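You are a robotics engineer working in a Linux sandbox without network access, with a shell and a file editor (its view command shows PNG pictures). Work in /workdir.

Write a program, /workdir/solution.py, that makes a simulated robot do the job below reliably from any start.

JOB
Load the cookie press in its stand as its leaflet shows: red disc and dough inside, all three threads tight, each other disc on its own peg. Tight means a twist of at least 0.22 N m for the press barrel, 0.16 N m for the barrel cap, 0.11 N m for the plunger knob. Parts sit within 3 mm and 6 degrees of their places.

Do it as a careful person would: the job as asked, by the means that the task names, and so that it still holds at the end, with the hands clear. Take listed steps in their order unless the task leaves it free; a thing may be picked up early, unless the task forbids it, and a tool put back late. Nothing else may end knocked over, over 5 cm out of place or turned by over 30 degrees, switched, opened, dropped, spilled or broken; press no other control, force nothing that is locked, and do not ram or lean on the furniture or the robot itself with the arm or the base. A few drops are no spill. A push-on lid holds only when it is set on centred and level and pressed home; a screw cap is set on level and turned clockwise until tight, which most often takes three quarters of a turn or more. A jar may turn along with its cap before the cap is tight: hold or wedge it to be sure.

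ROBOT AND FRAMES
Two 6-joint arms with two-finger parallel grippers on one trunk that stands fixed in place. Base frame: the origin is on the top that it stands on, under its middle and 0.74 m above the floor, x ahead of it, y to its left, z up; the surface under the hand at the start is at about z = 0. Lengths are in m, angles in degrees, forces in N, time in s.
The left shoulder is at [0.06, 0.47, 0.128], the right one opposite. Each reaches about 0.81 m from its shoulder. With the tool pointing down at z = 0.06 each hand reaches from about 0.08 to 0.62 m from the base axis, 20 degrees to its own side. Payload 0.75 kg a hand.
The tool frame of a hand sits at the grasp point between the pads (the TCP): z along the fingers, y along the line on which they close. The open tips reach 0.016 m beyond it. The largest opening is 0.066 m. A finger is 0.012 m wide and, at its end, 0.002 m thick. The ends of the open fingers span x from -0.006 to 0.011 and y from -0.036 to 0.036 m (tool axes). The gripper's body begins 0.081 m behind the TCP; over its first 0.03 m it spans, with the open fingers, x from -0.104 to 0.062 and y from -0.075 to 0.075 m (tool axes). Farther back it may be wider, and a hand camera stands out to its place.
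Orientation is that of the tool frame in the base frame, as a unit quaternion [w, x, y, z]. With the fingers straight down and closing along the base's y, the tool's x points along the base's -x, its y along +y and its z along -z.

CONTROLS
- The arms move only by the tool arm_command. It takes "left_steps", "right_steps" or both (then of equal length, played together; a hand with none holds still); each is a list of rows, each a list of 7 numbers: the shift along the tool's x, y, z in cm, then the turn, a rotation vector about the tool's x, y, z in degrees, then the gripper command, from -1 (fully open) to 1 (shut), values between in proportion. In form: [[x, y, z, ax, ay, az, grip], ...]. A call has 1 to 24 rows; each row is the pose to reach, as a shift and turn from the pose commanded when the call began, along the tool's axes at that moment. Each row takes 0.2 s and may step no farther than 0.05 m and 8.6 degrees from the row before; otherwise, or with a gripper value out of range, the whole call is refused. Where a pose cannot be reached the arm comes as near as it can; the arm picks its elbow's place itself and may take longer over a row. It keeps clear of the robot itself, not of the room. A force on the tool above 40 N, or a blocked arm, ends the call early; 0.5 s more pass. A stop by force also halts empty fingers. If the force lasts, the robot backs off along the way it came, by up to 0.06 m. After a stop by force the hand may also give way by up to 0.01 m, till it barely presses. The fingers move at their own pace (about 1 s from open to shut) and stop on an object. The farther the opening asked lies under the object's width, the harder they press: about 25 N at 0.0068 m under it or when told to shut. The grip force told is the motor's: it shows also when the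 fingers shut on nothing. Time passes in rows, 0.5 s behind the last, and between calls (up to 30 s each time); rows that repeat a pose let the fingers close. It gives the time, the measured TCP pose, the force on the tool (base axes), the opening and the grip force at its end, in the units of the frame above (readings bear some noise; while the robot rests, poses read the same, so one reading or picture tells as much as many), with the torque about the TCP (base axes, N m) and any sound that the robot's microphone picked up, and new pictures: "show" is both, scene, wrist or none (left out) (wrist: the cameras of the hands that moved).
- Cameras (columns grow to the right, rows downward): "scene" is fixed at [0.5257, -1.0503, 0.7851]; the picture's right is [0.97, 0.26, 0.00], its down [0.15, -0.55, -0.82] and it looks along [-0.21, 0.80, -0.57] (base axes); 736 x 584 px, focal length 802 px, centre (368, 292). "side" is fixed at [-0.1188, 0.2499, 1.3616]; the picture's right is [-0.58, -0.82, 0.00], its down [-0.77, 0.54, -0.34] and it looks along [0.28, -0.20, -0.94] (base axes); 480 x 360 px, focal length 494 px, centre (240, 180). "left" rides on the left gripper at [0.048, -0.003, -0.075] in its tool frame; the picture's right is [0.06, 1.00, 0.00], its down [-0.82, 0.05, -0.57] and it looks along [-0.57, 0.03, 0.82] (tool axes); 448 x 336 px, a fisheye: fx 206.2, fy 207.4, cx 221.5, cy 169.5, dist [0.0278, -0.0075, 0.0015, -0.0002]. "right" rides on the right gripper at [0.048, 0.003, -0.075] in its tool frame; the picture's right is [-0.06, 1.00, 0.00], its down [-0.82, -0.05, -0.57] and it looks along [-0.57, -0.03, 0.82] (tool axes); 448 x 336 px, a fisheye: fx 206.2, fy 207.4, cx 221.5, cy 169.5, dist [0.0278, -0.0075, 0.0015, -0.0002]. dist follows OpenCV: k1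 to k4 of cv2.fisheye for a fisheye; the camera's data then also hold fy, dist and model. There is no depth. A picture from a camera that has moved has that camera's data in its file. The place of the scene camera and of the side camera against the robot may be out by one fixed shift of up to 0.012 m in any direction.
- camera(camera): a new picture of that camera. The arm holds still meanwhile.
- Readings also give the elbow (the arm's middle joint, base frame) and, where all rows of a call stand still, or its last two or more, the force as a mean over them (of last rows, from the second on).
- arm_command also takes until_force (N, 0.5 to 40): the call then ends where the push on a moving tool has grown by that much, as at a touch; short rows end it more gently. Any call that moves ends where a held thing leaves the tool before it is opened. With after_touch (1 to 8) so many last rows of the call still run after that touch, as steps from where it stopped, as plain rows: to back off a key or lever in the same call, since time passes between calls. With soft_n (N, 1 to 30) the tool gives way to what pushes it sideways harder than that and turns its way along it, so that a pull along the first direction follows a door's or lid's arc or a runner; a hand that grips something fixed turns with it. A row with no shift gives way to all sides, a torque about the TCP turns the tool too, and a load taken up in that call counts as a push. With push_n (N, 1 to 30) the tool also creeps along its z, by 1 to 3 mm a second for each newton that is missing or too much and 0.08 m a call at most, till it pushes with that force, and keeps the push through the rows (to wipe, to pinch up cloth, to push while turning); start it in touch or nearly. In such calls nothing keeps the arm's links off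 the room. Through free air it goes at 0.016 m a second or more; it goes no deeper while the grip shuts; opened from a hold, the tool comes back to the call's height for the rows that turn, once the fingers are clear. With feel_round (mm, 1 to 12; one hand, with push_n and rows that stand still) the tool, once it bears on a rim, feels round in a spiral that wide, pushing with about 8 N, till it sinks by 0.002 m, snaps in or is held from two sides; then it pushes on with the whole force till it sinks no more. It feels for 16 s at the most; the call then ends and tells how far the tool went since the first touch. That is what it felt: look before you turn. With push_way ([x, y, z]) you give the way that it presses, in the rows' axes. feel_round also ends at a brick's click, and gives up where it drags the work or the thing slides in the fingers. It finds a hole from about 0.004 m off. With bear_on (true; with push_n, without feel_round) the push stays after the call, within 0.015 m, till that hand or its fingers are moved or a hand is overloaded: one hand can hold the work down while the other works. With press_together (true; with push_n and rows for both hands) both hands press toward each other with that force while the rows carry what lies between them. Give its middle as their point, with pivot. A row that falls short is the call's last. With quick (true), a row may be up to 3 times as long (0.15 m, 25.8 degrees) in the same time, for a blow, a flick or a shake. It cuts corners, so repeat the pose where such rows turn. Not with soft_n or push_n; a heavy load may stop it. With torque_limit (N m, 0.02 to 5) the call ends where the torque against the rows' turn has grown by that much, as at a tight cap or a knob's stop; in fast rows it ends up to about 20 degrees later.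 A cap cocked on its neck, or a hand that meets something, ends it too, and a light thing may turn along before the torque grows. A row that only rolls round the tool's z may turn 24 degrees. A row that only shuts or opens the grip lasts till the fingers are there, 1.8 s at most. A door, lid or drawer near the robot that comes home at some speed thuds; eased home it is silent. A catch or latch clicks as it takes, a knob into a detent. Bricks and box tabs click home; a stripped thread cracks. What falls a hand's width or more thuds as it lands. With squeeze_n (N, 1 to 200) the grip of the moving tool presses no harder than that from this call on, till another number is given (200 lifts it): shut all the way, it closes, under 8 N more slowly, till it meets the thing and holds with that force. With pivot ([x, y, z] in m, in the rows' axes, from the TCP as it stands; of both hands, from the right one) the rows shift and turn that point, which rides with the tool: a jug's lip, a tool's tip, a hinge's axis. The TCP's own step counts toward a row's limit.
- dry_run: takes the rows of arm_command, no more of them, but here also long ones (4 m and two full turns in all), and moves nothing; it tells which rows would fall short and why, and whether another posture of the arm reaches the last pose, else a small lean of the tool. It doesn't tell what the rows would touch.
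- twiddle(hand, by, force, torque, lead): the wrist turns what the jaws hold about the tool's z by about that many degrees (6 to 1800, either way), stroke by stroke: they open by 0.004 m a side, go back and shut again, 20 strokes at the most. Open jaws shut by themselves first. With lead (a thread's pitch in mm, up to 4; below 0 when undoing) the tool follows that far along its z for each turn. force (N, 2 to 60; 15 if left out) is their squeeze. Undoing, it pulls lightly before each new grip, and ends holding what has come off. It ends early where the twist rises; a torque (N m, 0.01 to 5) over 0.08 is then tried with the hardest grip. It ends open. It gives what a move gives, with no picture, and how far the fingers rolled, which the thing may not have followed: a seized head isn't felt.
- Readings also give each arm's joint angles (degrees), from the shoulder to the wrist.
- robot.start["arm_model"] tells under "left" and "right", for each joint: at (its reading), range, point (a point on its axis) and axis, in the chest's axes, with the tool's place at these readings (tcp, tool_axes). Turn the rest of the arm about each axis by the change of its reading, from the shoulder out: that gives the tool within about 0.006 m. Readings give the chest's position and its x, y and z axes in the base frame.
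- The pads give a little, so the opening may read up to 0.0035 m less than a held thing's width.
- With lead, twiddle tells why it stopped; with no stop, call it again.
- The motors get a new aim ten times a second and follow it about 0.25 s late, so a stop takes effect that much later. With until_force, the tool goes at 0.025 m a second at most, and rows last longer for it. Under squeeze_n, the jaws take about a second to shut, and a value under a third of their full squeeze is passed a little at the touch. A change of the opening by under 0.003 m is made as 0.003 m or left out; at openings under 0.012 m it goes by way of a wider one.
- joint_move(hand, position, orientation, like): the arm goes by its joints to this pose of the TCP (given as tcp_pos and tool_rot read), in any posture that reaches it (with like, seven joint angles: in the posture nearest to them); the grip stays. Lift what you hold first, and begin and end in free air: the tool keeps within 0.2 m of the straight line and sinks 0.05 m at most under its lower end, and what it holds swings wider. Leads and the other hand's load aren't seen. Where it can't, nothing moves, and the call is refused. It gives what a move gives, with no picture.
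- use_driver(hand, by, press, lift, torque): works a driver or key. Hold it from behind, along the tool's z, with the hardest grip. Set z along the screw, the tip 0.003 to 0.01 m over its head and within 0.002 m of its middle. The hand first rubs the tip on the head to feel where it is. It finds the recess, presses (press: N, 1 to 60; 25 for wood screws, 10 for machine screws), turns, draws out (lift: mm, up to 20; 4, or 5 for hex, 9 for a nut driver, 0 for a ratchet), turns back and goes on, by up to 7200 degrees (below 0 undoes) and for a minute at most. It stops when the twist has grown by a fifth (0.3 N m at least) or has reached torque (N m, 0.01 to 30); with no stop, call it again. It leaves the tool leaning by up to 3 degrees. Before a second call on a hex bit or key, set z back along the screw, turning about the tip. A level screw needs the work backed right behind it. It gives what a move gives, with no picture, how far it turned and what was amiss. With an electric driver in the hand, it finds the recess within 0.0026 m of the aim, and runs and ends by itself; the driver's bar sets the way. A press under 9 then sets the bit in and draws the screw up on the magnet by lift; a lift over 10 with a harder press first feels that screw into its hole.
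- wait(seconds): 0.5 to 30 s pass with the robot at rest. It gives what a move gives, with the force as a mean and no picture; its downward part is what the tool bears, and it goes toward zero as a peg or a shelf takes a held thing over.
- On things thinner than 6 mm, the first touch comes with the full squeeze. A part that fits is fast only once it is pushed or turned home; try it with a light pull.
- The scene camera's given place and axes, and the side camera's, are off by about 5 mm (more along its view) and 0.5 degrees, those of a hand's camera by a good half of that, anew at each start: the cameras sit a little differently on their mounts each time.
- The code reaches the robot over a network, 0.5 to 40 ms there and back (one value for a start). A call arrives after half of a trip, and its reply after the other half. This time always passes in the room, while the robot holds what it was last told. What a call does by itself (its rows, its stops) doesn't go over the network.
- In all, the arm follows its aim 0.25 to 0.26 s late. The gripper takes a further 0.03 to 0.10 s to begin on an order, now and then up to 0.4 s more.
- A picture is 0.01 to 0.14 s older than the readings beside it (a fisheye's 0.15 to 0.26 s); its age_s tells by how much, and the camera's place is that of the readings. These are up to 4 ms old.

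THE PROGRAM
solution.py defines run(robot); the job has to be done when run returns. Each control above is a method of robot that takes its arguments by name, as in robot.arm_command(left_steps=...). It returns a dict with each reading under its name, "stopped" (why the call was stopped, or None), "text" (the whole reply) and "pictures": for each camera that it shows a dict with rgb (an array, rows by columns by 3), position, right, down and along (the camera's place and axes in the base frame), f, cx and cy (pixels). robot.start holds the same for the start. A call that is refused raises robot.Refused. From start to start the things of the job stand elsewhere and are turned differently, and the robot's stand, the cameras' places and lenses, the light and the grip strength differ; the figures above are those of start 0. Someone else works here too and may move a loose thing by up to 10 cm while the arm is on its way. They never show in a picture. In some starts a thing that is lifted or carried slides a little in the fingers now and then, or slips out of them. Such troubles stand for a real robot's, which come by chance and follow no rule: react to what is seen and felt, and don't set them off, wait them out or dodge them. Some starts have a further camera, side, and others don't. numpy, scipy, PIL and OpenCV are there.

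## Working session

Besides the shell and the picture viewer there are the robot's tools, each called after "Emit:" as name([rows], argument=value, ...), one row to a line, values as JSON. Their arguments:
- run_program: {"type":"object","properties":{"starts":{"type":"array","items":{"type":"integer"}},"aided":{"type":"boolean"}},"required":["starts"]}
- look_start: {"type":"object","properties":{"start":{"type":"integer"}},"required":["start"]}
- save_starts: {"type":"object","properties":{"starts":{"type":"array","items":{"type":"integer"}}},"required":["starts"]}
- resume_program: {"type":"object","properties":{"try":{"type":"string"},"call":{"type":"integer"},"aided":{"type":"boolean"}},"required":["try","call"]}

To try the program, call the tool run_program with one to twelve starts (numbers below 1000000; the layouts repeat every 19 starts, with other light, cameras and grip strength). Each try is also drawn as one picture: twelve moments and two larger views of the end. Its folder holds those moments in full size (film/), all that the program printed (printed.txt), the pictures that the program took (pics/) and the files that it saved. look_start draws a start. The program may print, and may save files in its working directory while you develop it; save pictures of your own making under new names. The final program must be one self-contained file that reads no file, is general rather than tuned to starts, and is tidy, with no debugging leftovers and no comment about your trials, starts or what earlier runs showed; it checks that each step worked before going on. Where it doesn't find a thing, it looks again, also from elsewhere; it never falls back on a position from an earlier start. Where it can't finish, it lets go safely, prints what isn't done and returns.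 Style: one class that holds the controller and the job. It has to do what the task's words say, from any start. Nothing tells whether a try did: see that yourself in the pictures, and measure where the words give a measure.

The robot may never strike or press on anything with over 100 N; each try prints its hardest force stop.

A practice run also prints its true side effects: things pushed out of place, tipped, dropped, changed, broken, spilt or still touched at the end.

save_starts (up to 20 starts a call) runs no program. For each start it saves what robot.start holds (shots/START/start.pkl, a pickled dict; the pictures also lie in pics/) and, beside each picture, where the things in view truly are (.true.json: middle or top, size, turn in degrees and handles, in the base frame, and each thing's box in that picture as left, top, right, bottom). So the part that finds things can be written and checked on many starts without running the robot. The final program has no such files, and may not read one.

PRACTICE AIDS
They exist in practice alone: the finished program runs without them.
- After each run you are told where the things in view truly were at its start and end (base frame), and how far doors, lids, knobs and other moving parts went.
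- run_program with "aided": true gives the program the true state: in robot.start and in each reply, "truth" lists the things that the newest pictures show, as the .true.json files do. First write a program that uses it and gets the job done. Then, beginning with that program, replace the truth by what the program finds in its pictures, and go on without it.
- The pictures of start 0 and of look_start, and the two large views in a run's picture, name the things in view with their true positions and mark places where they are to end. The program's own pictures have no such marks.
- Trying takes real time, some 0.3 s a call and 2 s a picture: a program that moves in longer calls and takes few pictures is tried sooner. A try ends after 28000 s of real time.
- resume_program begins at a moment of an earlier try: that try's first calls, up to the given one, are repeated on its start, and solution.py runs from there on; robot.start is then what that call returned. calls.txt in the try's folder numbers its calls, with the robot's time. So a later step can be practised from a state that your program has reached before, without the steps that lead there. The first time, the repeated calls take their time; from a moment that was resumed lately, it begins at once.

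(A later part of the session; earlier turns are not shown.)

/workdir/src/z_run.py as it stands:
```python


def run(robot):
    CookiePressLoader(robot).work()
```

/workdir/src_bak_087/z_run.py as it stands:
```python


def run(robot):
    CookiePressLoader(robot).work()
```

Emit:
run_program(starts=[110,122,123,124,125,126,127,128,129,130,131,132], aided=true)

```text
start 110: the program ran to its end; ended at 1546 s after 1173 calls; force stops 0; side effects: none; picture: runs/090_start110/film.png
truly, at the start (base frame, m): press stand middle [0.206, -0.07, 0.028], turned -90.0 degrees; nose ring middle [0.335, -0.163, 0.01], turned -145.0 degrees; blue disc middle [0.02, -0.279, 0.016], turned -104.0 degrees; red disc middle [0.091, -0.297, 0.016], turned -104.0 degrees; green disc middle [0.163, -0.314, 0.016], turned -104.0 degrees; yellow disc middle [0.235, -0.332, 0.016], turned -104.0 degrees; chilled dough log middle [0.116, 0.228, 0.034], turned -88.0 degrees; press plunger middle [0.068, 0.101, 0.045], turned -39.0 degrees; press barrel middle [0.251, 0.124, 0.026], turned 123.0 degrees; barrel cap middle [0.388, 0.33, 0.009], turned 131.0 degrees; plunger knob middle [0.096, -0.068, 0.016], turned -101.0 degrees; cake pillar middle [0.257, -0.58, 0.05], turned -90.0 degrees; honeycomb plate middle [0.36, -0.635, 0.037], turned -90.0 degrees; cake pillar middle [0.257, -0.635, 0.05], turned -90.0 degrees; sugar bee middle [0.205, -0.58, 0.038], turned 0.0 degrees; press leaflet middle [0.534, -0.03, 0.133], turned -90.0 degrees
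truly, at the end (base frame, m): press stand middle [0.205, -0.072, 0.028], turned -90.0 degrees; nose ring middle [0.204, -0.005, 0.032], turned -139.0 degrees; blue disc middle [0.238, -0.083, 0.041], turned 93.0 degrees; red disc middle [0.205, -0.006, 0.028], turned 173.0 degrees; green disc middle [0.173, -0.086, 0.041], turned 87.0 degrees; yellow disc middle [0.205, -0.148, 0.041], turned -58.0 degrees; chilled dough log middle [0.206, -0.005, 0.061], turned -103.0 degrees; press plunger middle [0.204, -0.006, 0.136], turned 136.0 degrees; press barrel middle [0.204, -0.005, 0.081], turned -108.0 degrees; barrel cap middle [0.204, -0.005, 0.128], turned -105.0 degrees; plunger knob middle [0.204, -0.006, 0.185], turned 3.0 degrees; cake pillar middle [0.257, -0.58, 0.05], turned -90.0 degrees; sugar bee middle [0.205, -0.58, 0.038], turned 0.0 degrees; sugar bee middle [0.153, -0.58, 0.038], turned 0.0 degrees; cake pillar middle [0.257, -0.635, 0.05], turned -90.0 degrees; ribbed drainer middle [0.127, -0.305, 0.007], turned -104.0 degrees
Trying again: the ring part slipped from the fingers.
Trying again: the barrel's thread did not catch, so its other end goes down.
The cookie press is loaded.
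  TRUTH ring [ 1. -1.] z22 t0 y-139 | red [2. 0.] z25 t0 y173 | barrel [ 1. -1.] z31 t0 y-108 | dough [1. 1.] z31 t0 y-103 | plunger [ 2. -1.] z91 t0 y136 | cap [ 1. -1.] z119 t0 y-105 | knob [ 2. -1.] z169 t0 y3 | blue [-1.  1.] z38 t0 y93 | green [2. 0.] z38 t0 y87 | yellow [-0.  0.] z38 t0 y-58
real 2109 calls 1169 t 1546.3

start 122: the program ran to its end; ended at 1700 s after 1287 calls; force stops 0; side effects: none; picture: runs/090_start122/film.png
truly, at the start (base frame, m): press stand middle [0.392, -0.106, 0.028], turned 175.0 degrees; nose ring middle [0.457, 0.223, 0.01], turned -145.0 degrees; blue disc middle [0.205, -0.253, 0.016], turned -87.0 degrees; red disc middle [0.279, -0.249, 0.016], turned -87.0 degrees; green disc middle [0.353, -0.245, 0.016], turned -87.0 degrees; yellow disc middle [0.427, -0.241, 0.016], turned -87.0 degrees; chilled dough log middle [0.282, 0.306, 0.034], turned -88.0 degrees; press plunger middle [0.341, 0.054, 0.045], turned -178.0 degrees; press barrel middle [0.207, 0.002, 0.026], turned 57.0 degrees; barrel cap middle [0.355, 0.133, 0.009], turned -100.0 degrees; plunger knob middle [0.132, 0.119, 0.016], turned -107.0 degrees; ribbed drainer middle [0.316, -0.247, 0.007], turned -87.0 degrees; press leaflet middle [0.634, 0.02, 0.133], turned -90.0 degrees; cake pillar middle [0.357, -0.53, 0.05], turned -90.0 degrees; white saucer middle [0.282, 0.306, 0.007], turned -88.0 degrees; sugar bee middle [0.305, -0.53, 0.038], turned 0.0 degrees
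truly, at the end (base frame, m): press stand middle [0.393, -0.093, 0.028], turned 178.0 degrees; nose ring middle [0.46, -0.096, 0.032], turned 52.0 degrees; blue disc middle [0.38, -0.125, 0.041], turned 37.0 degrees; red disc middle [0.46, -0.096, 0.028], turned -82.0 degrees; green disc middle [0.382, -0.063, 0.041], turned 1.0 degrees; yellow disc middle [0.315, -0.091, 0.041], turned -89.0 degrees; chilled dough log middle [0.462, -0.097, 0.061], turned 22.0 degrees; press plunger middle [0.46, -0.097, 0.136], turned -23.0 degrees; press barrel middle [0.46, -0.096, 0.081], turned 35.0 degrees; barrel cap middle [0.46, -0.096, 0.128], turned 55.0 degrees; plunger knob middle [0.46, -0.097, 0.185], turned 24.0 degrees; sugar bee middle [0.305, -0.53, 0.038], turned 0.0 degrees; sugar bee middle [0.253, -0.53, 0.038], turned 0.0 degrees; cake pillar middle [0.357, -0.53, 0.05], turned -90.0 degrees; sugar bee middle [0.305, -0.585, 0.038], turned 0.0 degrees; sugar bee middle [0.253, -0.585, 0.038], turned 0.0 degrees
Trying again: the blue part slipped from the fingers.
The cookie press is loaded.
  TRUTH ring [0.9 0.7] z22 t0 y52 | red [0.9 0.7] z25 t0 y-82 | barrel [0.9 0.7] z31 t0 y35 | dough [-1.1  1.6] z31 t0 y22 | plunger [0.9 1.7] z91 t0 y-23 | cap [0.9 0.7] z119 t0 y55 | knob [0.9 1.7] z169 t0 y24 | blue [-0.1  0.4] z38 t0 y37 | green [0.  2.4] z38 t0 y1 | yellow [2.  0.7] z38 t0 y-89
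real 2418 calls 1286 t 1699.6

start 123: the program ran to its end; ended at 1678 s after 1300 calls; force stops 0; side effects: none; picture: runs/090_start123/film.png
truly, at the start (base frame, m): press stand middle [0.308, -0.083, 0.028], turned -95.0 degrees; nose ring middle [0.163, -0.12, 0.01], turned -177.0 degrees; blue disc middle [0.246, -0.367, 0.016], turned -79.0 degrees; red disc middle [0.319, -0.353, 0.016], turned -79.0 degrees; green disc middle [0.391, -0.338, 0.016], turned -79.0 degrees; yellow disc middle [0.464, -0.324, 0.016], turned -79.0 degrees; chilled dough log middle [0.394, 0.237, 0.034], turned -84.0 degrees; press plunger middle [0.496, 0.046, 0.045], turned -8.0 degrees; press barrel middle [0.126, 0.003, 0.026], turned 122.0 degrees; barrel cap middle [0.531, 0.239, 0.009], turned -85.0 degrees; plunger knob middle [0.44, -0.025, 0.016], turned -101.0 degrees; ribbed drainer middle [0.355, -0.345, 0.007], turned -79.0 degrees; cake pillar middle [0.357, -0.58, 0.05], turned -90.0 degrees; sugar bee middle [0.305, -0.58, 0.038], turned 0.0 degrees; white saucer middle [0.394, 0.237, 0.007], turned -84.0 degrees; sugar bee middle [0.253, -0.58, 0.038], turned 0.0 degrees
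truly, at the end (base frame, m): press stand middle [0.308, -0.082, 0.028], turned -95.0 degrees; nose ring middle [0.313, -0.014, 0.032], turned 142.0 degrees; blue disc middle [0.338, -0.097, 0.041], turned -143.0 degrees; red disc middle [0.313, -0.014, 0.028], turned -63.0 degrees; green disc middle [0.276, -0.09, 0.041], turned 111.0 degrees; yellow disc middle [0.301, -0.159, 0.041], turned -39.0 degrees; chilled dough log middle [0.315, -0.012, 0.061], turned -136.0 degrees; press plunger middle [0.313, -0.015, 0.136], turned 135.0 degrees; press barrel middle [0.313, -0.014, 0.081], turned -93.0 degrees; barrel cap middle [0.313, -0.014, 0.128], turned 40.0 degrees; plunger knob middle [0.313, -0.015, 0.185], turned 43.0 degrees; sugar bee middle [0.305, -0.58, 0.038], turned 0.0 degrees; sugar bee middle [0.253, -0.58, 0.038], turned 0.0 degrees; cake pillar middle [0.357, -0.58, 0.05], turned -90.0 degrees; ribbed drainer middle [0.355, -0.345, 0.007], turned -79.0 degrees; sugar bee middle [0.305, -0.635, 0.038], turned 0.0 degrees
Trying again: the barrel's thread did not catch, so its other end goes down.
The cookie press is loaded.
  TRUTH ring [-0.2 -0.9] z22 t0 y142 | red [-0.2 -0.9] z25 t0 y-63 | barrel [-0.2 -0.9] z31 t0 y-93 | dough [-2.3  0.9] z31 t0 y-136 | plunger [ 0.8 -0.9] z91 t0 y135 | cap [-0.2 -0.9] z119 t0 y40 | knob [ 0.8 -0.9] z169 t0 y43 | blue [ 0.3 -0.8] z38 t0 y-143 | green [-1.2  0.8] z38 t0 y111 | yellow [ 1.3 -0.3] z38 t0 y-39
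real 2325 calls 1296 t 1678.1

start 124: the program ran to its end; ended at 1575 s after 1226 calls; force stops 0; side effects: none; picture: runs/090_start124/film.png
truly, at the start (base frame, m): press stand middle [0.167, -0.076, 0.028], turned -93.0 degrees; nose ring middle [0.151, 0.126, 0.01], turned 83.0 degrees; blue disc middle [0.115, -0.25, 0.016], turned -100.0 degrees; red disc middle [0.188, -0.263, 0.016], turned -100.0 degrees; green disc middle [0.26, -0.277, 0.016], turned -100.0 degrees; yellow disc middle [0.333, -0.29, 0.016], turned -100.0 degrees; chilled dough log middle [0.2, 0.245, 0.034], turned -106.0 degrees; press plunger middle [0.3, -0.167, 0.045], turned 164.0 degrees; press barrel middle [0.393, 0.234, 0.026], turned -15.0 degrees; barrel cap middle [0.361, -0.078, 0.009], turned -6.0 degrees; plunger knob middle [0.365, 0.133, 0.016], turned -128.0 degrees; white saucer middle [0.2, 0.245, 0.007], turned -106.0 degrees; ribbed drainer middle [0.224, -0.27, 0.007], turned -100.0 degrees; press leaflet middle [0.584, -0.03, 0.133], turned -90.0 degrees
truly, at the end (base frame, m): press stand middle [0.168, -0.089, 0.028], turned -93.0 degrees; nose ring middle [0.17, -0.022, 0.032], turned 67.0 degrees; blue disc middle [0.2, -0.102, 0.041], turned 92.0 degrees; red disc middle [0.17, -0.023, 0.028], turned -53.0 degrees; green disc middle [0.136, -0.099, 0.041], turned 91.0 degrees; yellow disc middle [0.164, -0.164, 0.041], turned -58.0 degrees; chilled dough log middle [0.171, -0.024, 0.061], turned -137.0 degrees; press plunger middle [0.17, -0.022, 0.136], turned -113.0 degrees; press barrel middle [0.17, -0.022, 0.081], turned -92.0 degrees; barrel cap middle [0.17, -0.022, 0.128], turned -170.0 degrees; plunger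 knob middle [0.17, -0.022, 0.185], turned -58.0 degrees; cake pillar middle [0.307, -0.58, 0.05], turned -90.0 degrees; sugar bee middle [0.255, -0.58, 0.038], turned 0.0 degrees; sugar bee middle [0.203, -0.58, 0.038], turned 0.0 degrees; ribbed drainer middle [0.224, -0.271, 0.007], turned -100.0 degrees; cake pillar middle [0.307, -0.635, 0.05], turned -90.0 degrees
Trying again: the cap part is not in its place.
The cookie press is loaded.
  TRUTH ring [ 1.  -1.5] z22 t0 y67 | red [ 2.  -1.5] z25 t0 y-53 | barrel [ 1.  -1.5] z31 t0 y-92 | dough [ 2.9 -0.4] z31 t0 y-137 | plunger [ 1.  -1.5] z91 t0 y-113 | cap [ 1.  -1.5] z119 t0 y-170 | knob [ 1.  -1.5] z169 t0 y-58 | blue [-0.7  0.6] z38 t0 y92 | green [-0.3  0.6] z38 t0 y91 | yellow [-0.9 -0.1] z38 t0 y-58
real 2260 calls 1223 t 1575.1

start 125: the program ran to its end; ended at 1360 s after 1027 calls; force stops 0; side effects: none; picture: runs/090_start125/film.png
truly, at the start (base frame, m): press stand middle [0.291, -0.025, 0.028], turned -90.0 degrees; nose ring middle [0.11, 0.094, 0.01], turned 129.0 degrees; blue disc middle [0.331, -0.27, 0.016], turned -86.0 degrees; red disc middle [0.405, -0.265, 0.016], turned -86.0 degrees; green disc middle [0.479, -0.259, 0.016], turned -86.0 degrees; yellow disc middle [0.553, -0.254, 0.016], turned -86.0 degrees; chilled dough log middle [0.177, 0.259, 0.034], turned -91.0 degrees; press plunger middle [0.417, 0.217, 0.045], turned -175.0 degrees; press barrel middle [0.58, 0.308, 0.026], turned -4.0 degrees; barrel cap middle [0.446, 0.101, 0.009], turned -70.0 degrees; plunger knob middle [0.443, -0.114, 0.016], turned 74.0 degrees; ribbed drainer middle [0.442, -0.262, 0.007], turned -86.0 degrees; white saucer middle [0.177, 0.259, 0.007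], turned -91.0 degrees; press leaflet middle [0.626, 0.012, 0.133], turned -92.0 degrees; cake pillar middle [0.357, -0.53, 0.05], turned -90.0 degrees; sugar bee middle [0.305, -0.53, 0.038], turned 0.0 degrees
truly, at the end (base frame, m): press stand middle [0.296, -0.028, 0.028], turned -91.0 degrees; nose ring middle [0.298, 0.04, 0.032], turned 139.0 degrees; blue disc middle [0.327, -0.042, 0.041], turned -147.0 degrees; red disc middle [0.298, 0.04, 0.028], turned -67.0 degrees; green disc middle [0.265, -0.039, 0.041], turned 93.0 degrees; yellow disc middle [0.295, -0.105, 0.041], turned -57.0 degrees; chilled dough log middle [0.298, 0.039, 0.061], turned -92.0 degrees; press plunger middle [0.297, 0.041, 0.136], turned -43.0 degrees; press barrel middle [0.298, 0.04, 0.081], turned 79.0 degrees; barrel cap middle [0.298, 0.04, 0.128], turned 93.0 degrees; plunger knob middle [0.297, 0.041, 0.185], turned -109.0 degrees; sugar bee middle [0.253, -0.53, 0.038], turned 0.0 degrees; sugar bee middle [0.305, -0.53, 0.038], turned 0.0 degrees; cake pillar middle [0.357, -0.53, 0.05], turned -90.0 degrees; sugar bee middle [0.253, -0.585, 0.038], turned 0.0 degrees; sugar bee middle [0.305, -0.585, 0.038], turned 0.0 degrees
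The cookie press is loaded.
  TRUTH ring [-0.   0.8] z22 t0 y139 | red [-0.   0.8] z25 t0 y-67 | barrel [-0.   0.8] z31 t0 y79 | dough [1.  0.8] z31 t0 y-92 | plunger [-1.  -0.2] z91 t0 y-43 | cap [-0.   0.8] z119 t0 y93 | knob [-1.  -0.2] z169 t0 y-109 | blue [ 1.5 -0.8] z38 t0 y-147 | green [-0.5  1.2] z38 t0 y93 | yellow [1.  0.3] z38 t0 y-57
real 1844 calls 1026 t 1360.4

start 126: the program ran to its end; ended at 1399 s after 1039 calls; force stops 0; side effects: none; picture: runs/090_start126/film.png
truly, at the start (base frame, m): press stand middle [0.254, -0.075, 0.028], turned 151.0 degrees; nose ring middle [0.207, 0.136, 0.01], turned 82.0 degrees; blue disc middle [0.193, -0.282, 0.016], turned -92.0 degrees; red disc middle [0.267, -0.284, 0.016], turned -92.0 degrees; green disc middle [0.341, -0.286, 0.016], turned -92.0 degrees; yellow disc middle [0.414, -0.289, 0.016], turned -92.0 degrees; chilled dough log middle [0.331, 0.341, 0.034], turned -61.0 degrees; press plunger middle [0.469, -0.084, 0.045], turned 41.0 degrees; press barrel middle [0.433, 0.136, 0.026], turned -3.0 degrees; barrel cap middle [0.295, 0.17, 0.009], turned 104.0 degrees; plunger knob middle [0.459, 0.299, 0.016], turned 31.0 degrees; ribbed drainer middle [0.304, -0.285, 0.007], turned -92.0 degrees; white saucer middle [0.331, 0.341, 0.007], turned -61.0 degrees; press leaflet middle [0.634, 0.02, 0.133], turned -90.0 degrees; cake pillar middle [0.357, -0.53, 0.05], turned -90.0 degrees; sugar bee middle [0.305, -0.53, 0.038], turned 0.0 degrees
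truly, at the end (base frame, m): press stand middle [0.257, -0.076, 0.028], turned 151.0 degrees; nose ring middle [0.316, -0.109, 0.032], turned 44.0 degrees; blue disc middle [0.232, -0.098, 0.041], turned 88.0 degrees; red disc middle [0.317, -0.108, 0.028], turned -93.0 degrees; green disc middle [0.264, -0.043, 0.041], turned -31.0 degrees; yellow disc middle [0.192, -0.037, 0.041], turned -1.0 degrees; chilled dough log middle [0.314, -0.108, 0.061], turned -106.0 degrees; press plunger middle [0.315, -0.109, 0.136], turned -147.0 degrees; press barrel middle [0.316, -0.109, 0.081], turned -102.0 degrees; barrel cap middle [0.316, -0.109, 0.128], turned -109.0 degrees; plunger knob middle [0.315, -0.109, 0.185], turned -1.0 degrees; sugar bee middle [0.253, -0.53, 0.038], turned 0.0 degrees; sugar bee middle [0.305, -0.53, 0.038], turned 0.0 degrees; cake pillar middle [0.357, -0.53, 0.05], turned -90.0 degrees; sugar bee middle [0.253, -0.585, 0.038], turned 0.0 degrees; sugar bee middle [0.305, -0.585, 0.038], turned 0.0 degrees
The cookie press is loaded.
  TRUTH ring [0.4 0.3] z22 t0 y44 | red [ 0.  -1.1] z25 t0 y-93 | barrel [0.4 0.3] z31 t0 y-102 | dough [2.6 0.4] z31 t0 y-106 | plunger [1.3 0.7] z91 t0 y-147 | cap [0.4 0.3] z119 t0 y-109 | knob [1.3 0.7] z169 t0 y-1 | blue [-0.8 -0.6] z38 t0 y88 | green [-2.1 -0.3] z38 t0 y-31 | yellow [-0.2 -2.6] z38 t0 y-1
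real 1940 calls 1035 t 1398.5

start 127: the program ran to its end; ended at 1670 s after 1303 calls; force stops 0; side effects: none; picture: runs/090_start127/film.png
truly, at the start (base frame, m): press stand middle [0.241, -0.046, 0.028], turned 9.0 degrees; nose ring middle [0.406, 0.095, 0.01], turned -21.0 degrees; blue disc middle [0.234, -0.275, 0.016], turned -68.0 degrees; red disc middle [0.302, -0.247, 0.016], turned -68.0 degrees; green disc middle [0.37, -0.219, 0.016], turned -68.0 degrees; yellow disc middle [0.439, -0.19, 0.016], turned -68.0 degrees; chilled dough log middle [0.289, 0.189, 0.034], turned -88.0 degrees; press plunger middle [0.448, -0.029, 0.045], turned -17.0 degrees; press barrel middle [0.459, 0.342, 0.026], turned 53.0 degrees; barrel cap middle [0.261, 0.293, 0.009], turned 171.0 degrees; plunger knob middle [0.269, 0.085, 0.016], turned 110.0 degrees; ribbed drainer middle [0.336, -0.233, 0.007], turned -68.0 degrees; white saucer middle [0.289, 0.189, 0.007], turned -88.0 degrees; press leaflet middle [0.626, 0.058, 0.133], turned -91.0 degrees; sugar bee middle [0.305, -0.53, 0.038], turned 0.0 degrees; cake pillar middle [0.357, -0.53, 0.05], turned -90.0 degrees
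truly, at the end (base frame, m): press stand middle [0.241, -0.043, 0.028], turned 8.0 degrees; nose ring middle [0.174, -0.052, 0.032], turned -63.0 degrees; blue disc middle [0.249, -0.01, 0.041], turned -44.0 degrees; red disc middle [0.174, -0.053, 0.028], turned -51.0 degrees; green disc middle [0.259, -0.073, 0.041], turned -164.0 degrees; yellow disc middle [0.315, -0.033, 0.041], turned -59.0 degrees; chilled dough log middle [0.173, -0.05, 0.061], turned -148.0 degrees; press plunger middle [0.174, -0.052, 0.136], turned 172.0 degrees; press barrel middle [0.174, -0.052, 0.081], turned -82.0 degrees; barrel cap middle [0.174, -0.052, 0.128], turned -111.0 degrees; plunger knob middle [0.174, -0.052, 0.185], turned -104.0 degrees; sugar bee middle [0.305, -0.53, 0.038], turned 0.0 degrees; sugar bee middle [0.253, -0.53, 0.038], turned 0.0 degrees; cake pillar middle [0.357, -0.53, 0.05], turned -90.0 degrees; sugar bee middle [0.305, -0.585, 0.038], turned 0.0 degrees; sugar bee middle [0.253, -0.585, 0.038], turned 0.0 degrees
Trying again: the plunger part slipped from the fingers.
Trying again: the cap part slipped from the fingers.
Trying again: the yellow part slipped from the fingers.
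The cookie press is loaded.
  TRUTH ring [0.4 0.4] z22 t0 y-63 | red [ 0.3 -0.6] z25 t0 y-51 | barrel [0.4 0.4] z31 t0 y-82 | dough [-0.3  2.5] z31 t0 y-148 | plunger [0.4 0.4] z91 t0 y172 | cap [0.4 0.4] z119 t0 y-111 | knob [0.4 0.4] z169 t0 y-104 | blue [ 0.5 -0.4] z38 t0 y-44 | green [ 1.6 -0.2] z38 t0 y-164 | yellow [-1.3 -0.4] z38 t0 y-59
real 2400 calls 1302 t 1670.2

start 128: the program ran to its end; ended at 1407 s after 1085 calls; force stops 0; side effects: none; picture: runs/090_start128/film.png
truly, at the start (base frame, m): press stand middle [0.192, -0.065, 0.028], turned -65.0 degrees; nose ring middle [0.14, 0.145, 0.01], turned 114.0 degrees; blue disc middle [0.235, -0.277, 0.016], turned -88.0 degrees; red disc middle [0.309, -0.274, 0.016], turned -88.0 degrees; green disc middle [0.383, -0.271, 0.016], turned -88.0 degrees; yellow disc middle [0.457, -0.268, 0.016], turned -88.0 degrees; chilled dough log middle [0.314, 0.242, 0.034], turned -87.0 degrees; press plunger middle [0.437, 0.222, 0.045], turned -118.0 degrees; press barrel middle [0.388, 0.06, 0.026], turned 10.0 degrees; barrel cap middle [0.391, -0.033, 0.009], turned 92.0 degrees; plunger knob middle [0.465, -0.121, 0.016], turned -58.0 degrees; ribbed drainer middle [0.346, -0.272, 0.007], turned -88.0 degrees; white saucer middle [0.314, 0.242, 0.007], turned -87.0 degrees; press leaflet middle [0.612, 0.11, 0.133], turned -88.0 degrees; cake pillar middle [0.357, -0.53, 0.05], turned -90.0 degrees; sugar bee middle [0.305, -0.53, 0.038], turned 0.0 degrees
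truly, at the end (base frame, m): press stand middle [0.191, -0.066, 0.028], turned -64.0 degrees; nose ring middle [0.161, -0.005, 0.032], turned 97.0 degrees; blue disc middle [0.224, -0.062, 0.041], turned -122.0 degrees; red disc middle [0.16, -0.005, 0.028], turned -61.0 degrees; green disc middle [0.169, -0.09, 0.041], turned 113.0 degrees; yellow disc middle [0.223, -0.133, 0.041], turned -32.0 degrees; chilled dough log middle [0.162, -0.007, 0.061], turned -122.0 degrees; press plunger middle [0.161, -0.005, 0.136], turned -7.0 degrees; press barrel middle [0.161, -0.005, 0.081], turned -91.0 degrees; barrel cap middle [0.161, -0.005, 0.128], turned -63.0 degrees; plunger knob middle [0.161, -0.005, 0.185], turned 132.0 degrees; sugar bee middle [0.305, -0.53, 0.038], turned 0.0 degrees; sugar bee middle [0.253, -0.53, 0.038], turned 0.0 degrees; cake pillar middle [0.357, -0.53, 0.05], turned -90.0 degrees; sugar bee middle [0.305, -0.585, 0.038], turned 0.0 degrees; sugar bee middle [0.253, -0.585, 0.038], turned 0.0 degrees
Trying again: the red part slipped from the fingers.
The cookie press is loaded.
  TRUTH ring [ 0.  -0.2] z22 t0 y97 | red [-0.4 -1.1] z25 t0 y-61 | barrel [ 0.  -0.2] z31 t0 y-91 | dough [ 2.3 -0.2] z31 t0 y-122 | plunger [ 0.  -0.2] z91 t0 y-7 | cap [ 0.  -0.2] z119 t0 y-63 | knob [ 0.  -0.2] z169 t0 y132 | blue [-1.1 -0.6] z38 t0 y-122 | green [-0.1  1.7] z38 t0 y113 | yellow [-1.8 -0.6] z38 t0 y-32
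real 1909 calls 1084 t 1407.2

start 129: the program ran to its end; ended at 1805 s after 1375 calls; force stops 0; side effects: none; picture: runs/090_start129/film.png
truly, at the start (base frame, m): press stand middle [0.206, -0.07, 0.028], turned -90.0 degrees; nose ring middle [0.335, -0.163, 0.01], turned -145.0 degrees; blue disc middle [0.02, -0.279, 0.016], turned -104.0 degrees; red disc middle [0.091, -0.297, 0.016], turned -104.0 degrees; green disc middle [0.163, -0.314, 0.016], turned -104.0 degrees; yellow disc middle [0.235, -0.332, 0.016], turned -104.0 degrees; chilled dough log middle [0.116, 0.228, 0.034], turned -88.0 degrees; press plunger middle [0.068, 0.101, 0.045], turned -39.0 degrees; press barrel middle [0.251, 0.124, 0.026], turned 123.0 degrees; barrel cap middle [0.388, 0.33, 0.009], turned 131.0 degrees; plunger knob middle [0.096, -0.068, 0.016], turned -101.0 degrees; press leaflet middle [0.534, -0.03, 0.133], turned -90.0 degrees; cake pillar middle [0.257, -0.58, 0.05], turned -90.0 degrees; honeycomb plate middle [0.36, -0.635, 0.037], turned -90.0 degrees; cake pillar middle [0.257, -0.635, 0.05], turned -90.0 degrees; sugar bee middle [0.205, -0.58, 0.038], turned 0.0 degrees
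truly, at the end (base frame, m): press stand middle [0.209, -0.073, 0.028], turned -91.0 degrees; nose ring middle [0.209, -0.005, 0.032], turned -130.0 degrees; blue disc middle [0.242, -0.084, 0.041], turned 91.0 degrees; red disc middle [0.21, -0.006, 0.028], turned 46.0 degrees; green disc middle [0.177, -0.085, 0.041], turned 90.0 degrees; yellow disc middle [0.207, -0.148, 0.041], turned -59.0 degrees; chilled dough log middle [0.207, -0.007, 0.061], turned -99.0 degrees; press plunger middle [0.208, -0.006, 0.136], turned 132.0 degrees; press barrel middle [0.209, -0.005, 0.081], turned -84.0 degrees; barrel cap middle [0.209, -0.005, 0.128], turned -104.0 degrees; plunger knob middle [0.208, -0.006, 0.185], turned -1.0 degrees; cake pillar middle [0.257, -0.58, 0.05], turned -90.0 degrees; sugar bee middle [0.205, -0.58, 0.038], turned 0.0 degrees; sugar bee middle [0.153, -0.58, 0.038], turned 0.0 degrees; cake pillar middle [0.257, -0.635, 0.05], turned -90.0 degrees; sugar bee middle [0.205, -0.635, 0.038], turned 0.0 degrees
Trying again: the red part slipped from the fingers.
Trying again: the barrel's thread did not catch, so its other end goes down.
The cookie press is loaded.
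  TRUTH ring [ 0.  -1.2] z22 t0 y-130 | red [ 1.  -0.2] z25 t180 y46 | barrel [ 0.  -1.2] z31 t0 y-84 | dough [ 2.  -3.2] z31 t0 y-99 | plunger [ 1.  -2.2] z91 t0 y132 | cap [ 0.  -1.2] z119 t0 y-104 | knob [ 1.  -2.2] z169 t0 y-1 | blue [-1.6  1.2] z38 t0 y91 | green [0.6 0.2] z38 t0 y90 | yellow [-1.  -0.7] z38 t0 y-59
real 2455 calls 1371 t 1805.3

start 130: the program ran to its end; ended at 1565 s after 1212 calls; force stops 0; side effects: none; picture: runs/090_start130/film.png
truly, at the start (base frame, m): press stand middle [0.21, -0.078, 0.028], turned 27.0 degrees; nose ring middle [0.162, 0.102, 0.01], turned 164.0 degrees; blue disc middle [0.124, -0.266, 0.016], turned -94.0 degrees; red disc middle [0.198, -0.271, 0.016], turned -94.0 degrees; green disc middle [0.271, -0.277, 0.016], turned -94.0 degrees; yellow disc middle [0.345, -0.282, 0.016], turned -94.0 degrees; chilled dough log middle [0.244, 0.25, 0.034], turned -110.0 degrees; press plunger middle [0.378, 0.404, 0.045], turned -1.0 degrees; press barrel middle [0.095, 0.29, 0.026], turned -85.0 degrees; barrel cap middle [0.391, 0.117, 0.009], turned 7.0 degrees; plunger knob middle [0.383, -0.092, 0.016], turned 168.0 degrees; press leaflet middle [0.572, -0.018, 0.133], turned -92.0 degrees; ribbed drainer middle [0.235, -0.274, 0.007], turned -94.0 degrees; white saucer middle [0.244, 0.25, 0.007], turned -110.0 degrees; cake pillar middle [0.307, -0.53, 0.05], turned -90.0 degrees; sugar bee middle [0.255, -0.53, 0.038], turned 0.0 degrees
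truly, at the end (base frame, m): press stand middle [0.21, -0.076, 0.028], turned 26.0 degrees; nose ring middle [0.148, -0.106, 0.032], turned 150.0 degrees; blue disc middle [0.206, -0.04, 0.041], turned -23.0 degrees; red disc middle [0.148, -0.106, 0.028], turned -43.0 degrees; green disc middle [0.236, -0.098, 0.041], turned -143.0 degrees; yellow disc middle [0.279, -0.04, 0.041], turned -53.0 degrees; chilled dough log middle [0.148, -0.108, 0.061], turned -146.0 degrees; press plunger middle [0.147, -0.106, 0.136], turned 82.0 degrees; press barrel middle [0.148, -0.106, 0.081], turned -87.0 degrees; barrel cap middle [0.148, -0.106, 0.128], turned -165.0 degrees; plunger knob middle [0.147, -0.106, 0.185], turned -62.0 degrees; cake pillar middle [0.307, -0.53, 0.05], turned -90.0 degrees; sugar bee middle [0.255, -0.53, 0.038], turned 0.0 degrees; sugar bee middle [0.203, -0.53, 0.038], turned 0.0 degrees; cake pillar middle [0.307, -0.585, 0.05], turned -90.0 degrees; sugar bee middle [0.255, -0.585, 0.038], turned 0.0 degrees
The cookie press is loaded.
  TRUTH ring [-0.9  0.2] z22 t0 y150 | red [-0.9  0.2] z25 t0 y-43 | barrel [-0.9  0.2] z31 t0 y-87 | dough [-1.8 -1.6] z31 t0 y-146 | plunger [-1.8  0.7] z91 t0 y82 | cap [-0.9  0.2] z119 t0 y-165 | knob [-1.8  0.7] z169 t0 y-62 | blue [0.2 2.1] z38 t0 y-23 | green [1.7 0.8] z38 t0 y-143 | yellow [1.8 2.1] z38 t0 y-53
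real 2344 calls 1211 t 1565.3

start 131: the program ran to its end; ended at 1665 s after 1336 calls; force stops 1, the hardest at 40 N; side effects: none; picture: runs/090_start131/film.png
truly, at the start (base frame, m): press stand middle [0.31, -0.02, 0.028], turned -90.0 degrees; nose ring middle [0.454, 0.093, 0.01], turned 52.0 degrees; blue disc middle [0.174, -0.288, 0.016], turned -81.0 degrees; red disc middle [0.247, -0.276, 0.016], turned -81.0 degrees; green disc middle [0.32, -0.265, 0.016], turned -81.0 degrees; yellow disc middle [0.393, -0.253, 0.016], turned -81.0 degrees; chilled dough log middle [0.303, 0.274, 0.034], turned -106.0 degrees; press plunger middle [0.449, -0.115, 0.045], turned 23.0 degrees; press barrel middle [0.171, 0.101, 0.026], turned 41.0 degrees; barrel cap middle [0.495, 0.309, 0.009], turned -143.0 degrees; plunger knob middle [0.133, -0.049, 0.016], turned 169.0 degrees; ribbed drainer middle [0.283, -0.271, 0.007], turned -81.0 degrees; white saucer middle [0.303, 0.274, 0.007], turned -106.0 degrees; press leaflet middle [0.623, -0.035, 0.133], turned -90.0 degrees; sugar bee middle [0.305, -0.53, 0.038], turned 0.0 degrees; cake pillar middle [0.357, -0.53, 0.05], turned -90.0 degrees
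truly, at the end (base frame, m): press stand middle [0.311, -0.019, 0.028], turned -90.0 degrees; nose ring middle [0.311, 0.05, 0.032], turned 26.0 degrees; blue disc middle [0.342, -0.03, 0.041], turned -140.0 degrees; red disc middle [0.311, 0.05, 0.028], turned -63.0 degrees; green disc middle [0.28, -0.029, 0.041], turned 99.0 degrees; yellow disc middle [0.31, -0.095, 0.041], turned -50.0 degrees; chilled dough log middle [0.313, 0.051, 0.061], turned -152.0 degrees; press plunger middle [0.31, 0.051, 0.136], turned -155.0 degrees; press barrel middle [0.311, 0.05, 0.081], turned -78.0 degrees; barrel cap middle [0.311, 0.05, 0.128], turned -11.0 degrees; plunger knob middle [0.31, 0.051, 0.185], turned -10.0 degrees; sugar bee middle [0.305, -0.53, 0.038], turned 0.0 degrees; sugar bee middle [0.253, -0.53, 0.038], turned 0.0 degrees; cake pillar middle [0.357, -0.53, 0.05], turned -90.0 degrees; sugar bee middle [0.305, -0.585, 0.038], turned 0.0 degrees; sugar bee middle [0.253, -0.585, 0.038], turned 0.0 degrees
The cookie press is loaded.
  TRUTH ring [-1.  0.] z22 t0 y26 | red [-1.  0.] z25 t0 y-63 | barrel [-1.  0.] z31 t0 y-78 | dough [-2.  2.] z31 t0 y-152 | plunger [-2. -1.] z91 t0 y-155 | cap [-1.  0.] z119 t0 y-11 | knob [-2. -1.] z169 t0 y-10 | blue [-1. -1.] z38 t0 y-140 | green [-2.  1.] z38 t0 y99 | yellow [ 0. -1.] z38 t0 y-50
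real 2273 calls 1317 t 1665.2

start 132: the program ran to its end; ended at 1540 s after 1169 calls; force stops 0; side effects: none; picture: runs/090_start132/film.png
truly, at the start (base frame, m): press stand middle [0.259, 0.034, 0.028], turned -93.0 degrees; nose ring middle [0.12, 0.03, 0.01], turned 37.0 degrees; blue disc middle [0.152, -0.216, 0.016], turned -87.0 degrees; red disc middle [0.226, -0.212, 0.016], turned -87.0 degrees; green disc middle [0.3, -0.209, 0.016], turned -87.0 degrees; yellow disc middle [0.374, -0.205, 0.016], turned -87.0 degrees; chilled dough log middle [0.207, 0.379, 0.034], turned -84.0 degrees; press plunger middle [0.373, 0.065, 0.045], turned 7.0 degrees; press barrel middle [0.045, 0.183, 0.026], turned 121.0 degrees; barrel cap middle [0.397, -0.047, 0.009], turned -37.0 degrees; plunger knob middle [0.083, -0.057, 0.016], turned 102.0 degrees; ribbed drainer middle [0.263, -0.21, 0.007], turned -87.0 degrees; press leaflet middle [0.584, 0.07, 0.133], turned -90.0 degrees; white saucer middle [0.207, 0.379, 0.007], turned -84.0 degrees; cake pillar middle [0.307, -0.48, 0.05], turned -90.0 degrees; sugar bee middle [0.255, -0.48, 0.038], turned 0.0 degrees
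truly, at the end (base frame, m): press stand middle [0.266, 0.026, 0.028], turned -94.0 degrees; nose ring middle [0.271, 0.094, 0.032], turned 18.0 degrees; blue disc middle [0.296, 0.012, 0.041], turned -152.0 degrees; red disc middle [0.272, 0.094, 0.028], turned -44.0 degrees; green disc middle [0.233, 0.016, 0.041], turned 88.0 degrees; yellow disc middle [0.261, -0.048, 0.041], turned -61.0 degrees; chilled dough log middle [0.269, 0.096, 0.061], turned -119.0 degrees; press plunger middle [0.27, 0.094, 0.136], turned 146.0 degrees; press barrel middle [0.271, 0.094, 0.081], turned -57.0 degrees; barrel cap middle [0.271, 0.094, 0.128], turned 146.0 degrees; plunger knob middle [0.27, 0.094, 0.185], turned 4.0 degrees; cake pillar middle [0.307, -0.48, 0.05], turned -90.0 degrees; sugar bee middle [0.255, -0.48, 0.038], turned 0.0 degrees; sugar bee middle [0.203, -0.48, 0.038], turned 0.0 degrees; cake pillar middle [0.307, -0.535, 0.05], turned -90.0 degrees; sugar bee middle [0.255, -0.535, 0.038], turned 0.0 degrees
Trying again: the barrel's thread did not catch, so its other end goes down.
The cookie press is loaded.
  TRUTH ring [-0.2  0.2] z22 t0 y18 | red [-0.3  1.2] z25 t0 y-44 | barrel [-0.2  0.2] z31 t0 y-57 | dough [-2.  -1.9] z31 t0 y-119 | plunger [-0.1 -0.8] z91 t0 y146 | cap [-0.2  0.2] z119 t0 y146 | knob [-0.1 -0.8] z169 t0 y4 | blue [-0.1 -1.1] z38 t0 y-152 | green [ 0.3 -0.2] z38 t0 y88 | yellow [-1.8  0.2] z38 t0 y-61
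real 2154 calls 1165 t 1540.3
```

```bash
cd /workdir && cp -r src src_bak_090 && ls && wc -l src/* && cat build.py
```

```text
__pycache__
build.py
core.py
devbase.py
dv.py
e1.py
e10.py
e11.py
e12.py
e13.py
e14.py
e15.py
e16.py
e17.py
e18.py
e19.py
e2.py
e20.py
e21.py
e3.py
e4.py
e5.py
e6.py
e7.py
e7b.py
e8.py
e9.py
ed.py
ef.py
lib0.py
lib1.py
lib2.py
mont.py
o1.txt
o2.txt
p1.py
p15.py
pics
runs
shots
solution.py
solution_084.py
src
src_bak_071
src_bak_073
src_bak_076
src_bak_084
src_bak_087
src_bak_090
start0
t1.py
t10.py
t11.py
t12.py
t13.py
t14.py
t15.py
t16.py
t17.py
t18.py
t19.py
t2.py
t20.py
t21.py
t22.py
t23.py
t24.py
t25.py
t26.py
t27.py
t28.py
t29.py
t3.py
t30.py
t31.py
t32.py
t33.py
t34.py
t35.py
t36.py
t37.py
t38.py
t39.py
t4.py
t40.py
t41.py
t42.py
t43.py
t44.py
t45.py
t46.py
t47.py
t48.py
t49.py
t5.py
t50.py
t51.py
t52.py
t53.py
t54.py
t55.py
t56.py
t57.py
t58.py
t59.py
t6.py
t60.py
t61.py
t62.py
t63.py
t64.py
t65.py
t66.py
t67.py
t68.py
t69.py
t7.py
t70.py
t71.py
t72.py
t73.py
t74.py
t75.py
t76.py
t77.py
t78.py
t79.py
t8.py
t80.py
t81.py
t82.py
t83.py
t84.py
t85.py
t86.py
t87.py
t88.py
t89.py
t9.py
t90.py
t91.py
t92.py
t93.py
t94.py
v
x1.py
x2.py
   239 src/a_head.py
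   309 src/b_vision.py
   102 src/b_vision2.py
   362 src/c_motion.py
   144 src/d_see.py
   215 src/d_see2.py
    24 src/e_hands.py
   365 src/e_hands2.py
   199 src/f_screw.py
    98 src/g_job.py
     4 src/z_run.py
  2061 total
import sys,glob
parts=sorted(glob.glob('src/[a-y]_*.py'))
s=''.join(open(p).read() for p in parts)
open('core.py','w').write(s)
if len(sys.argv)>1: s+='\n'+open('devbase.py').read()+''.join('\n'+open(f).read() for f in sys.argv[1:])
else: s+=open('src/z_run.py').read()
open('solution.py','w').write(s)
```

```bash
cd /workdir && ls runs | tail -15 && ls runs/090_start131 | head -30 && grep -n -i "force\|stopp" runs/090_start131/log.txt | head -40
```

```text
089_start14
089_start2
089_start6
090_start110
090_start122
090_start123
090_start124
090_start125
090_start126
090_start127
090_start128
090_start129
090_start130
090_start131
090_start132
calls.txt
ck_barrel.pkl
ck_barrel_tight.pkl
ck_blue.pkl
ck_cal.pkl
ck_cap.pkl
ck_cap_tight.pkl
ck_dough.pkl
ck_green.pkl
ck_knob.pkl
ck_knob_tight.pkl
ck_plunger.pkl
ck_red.pkl
ck_ring.pkl
ck_survey.pkl
ck_yellow.pkl
dev.pkl.gz
film
film.png
log.txt
pics
printed.txt
solution.py
14:   [163 arm_command t=189.3] stops so far: 1, the hardest at 40 N | stopped in row 1 (left hand): the force on the tool passed its limit at 40 N (the readings are from after the stop); the commanded pose is now the measured one
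```

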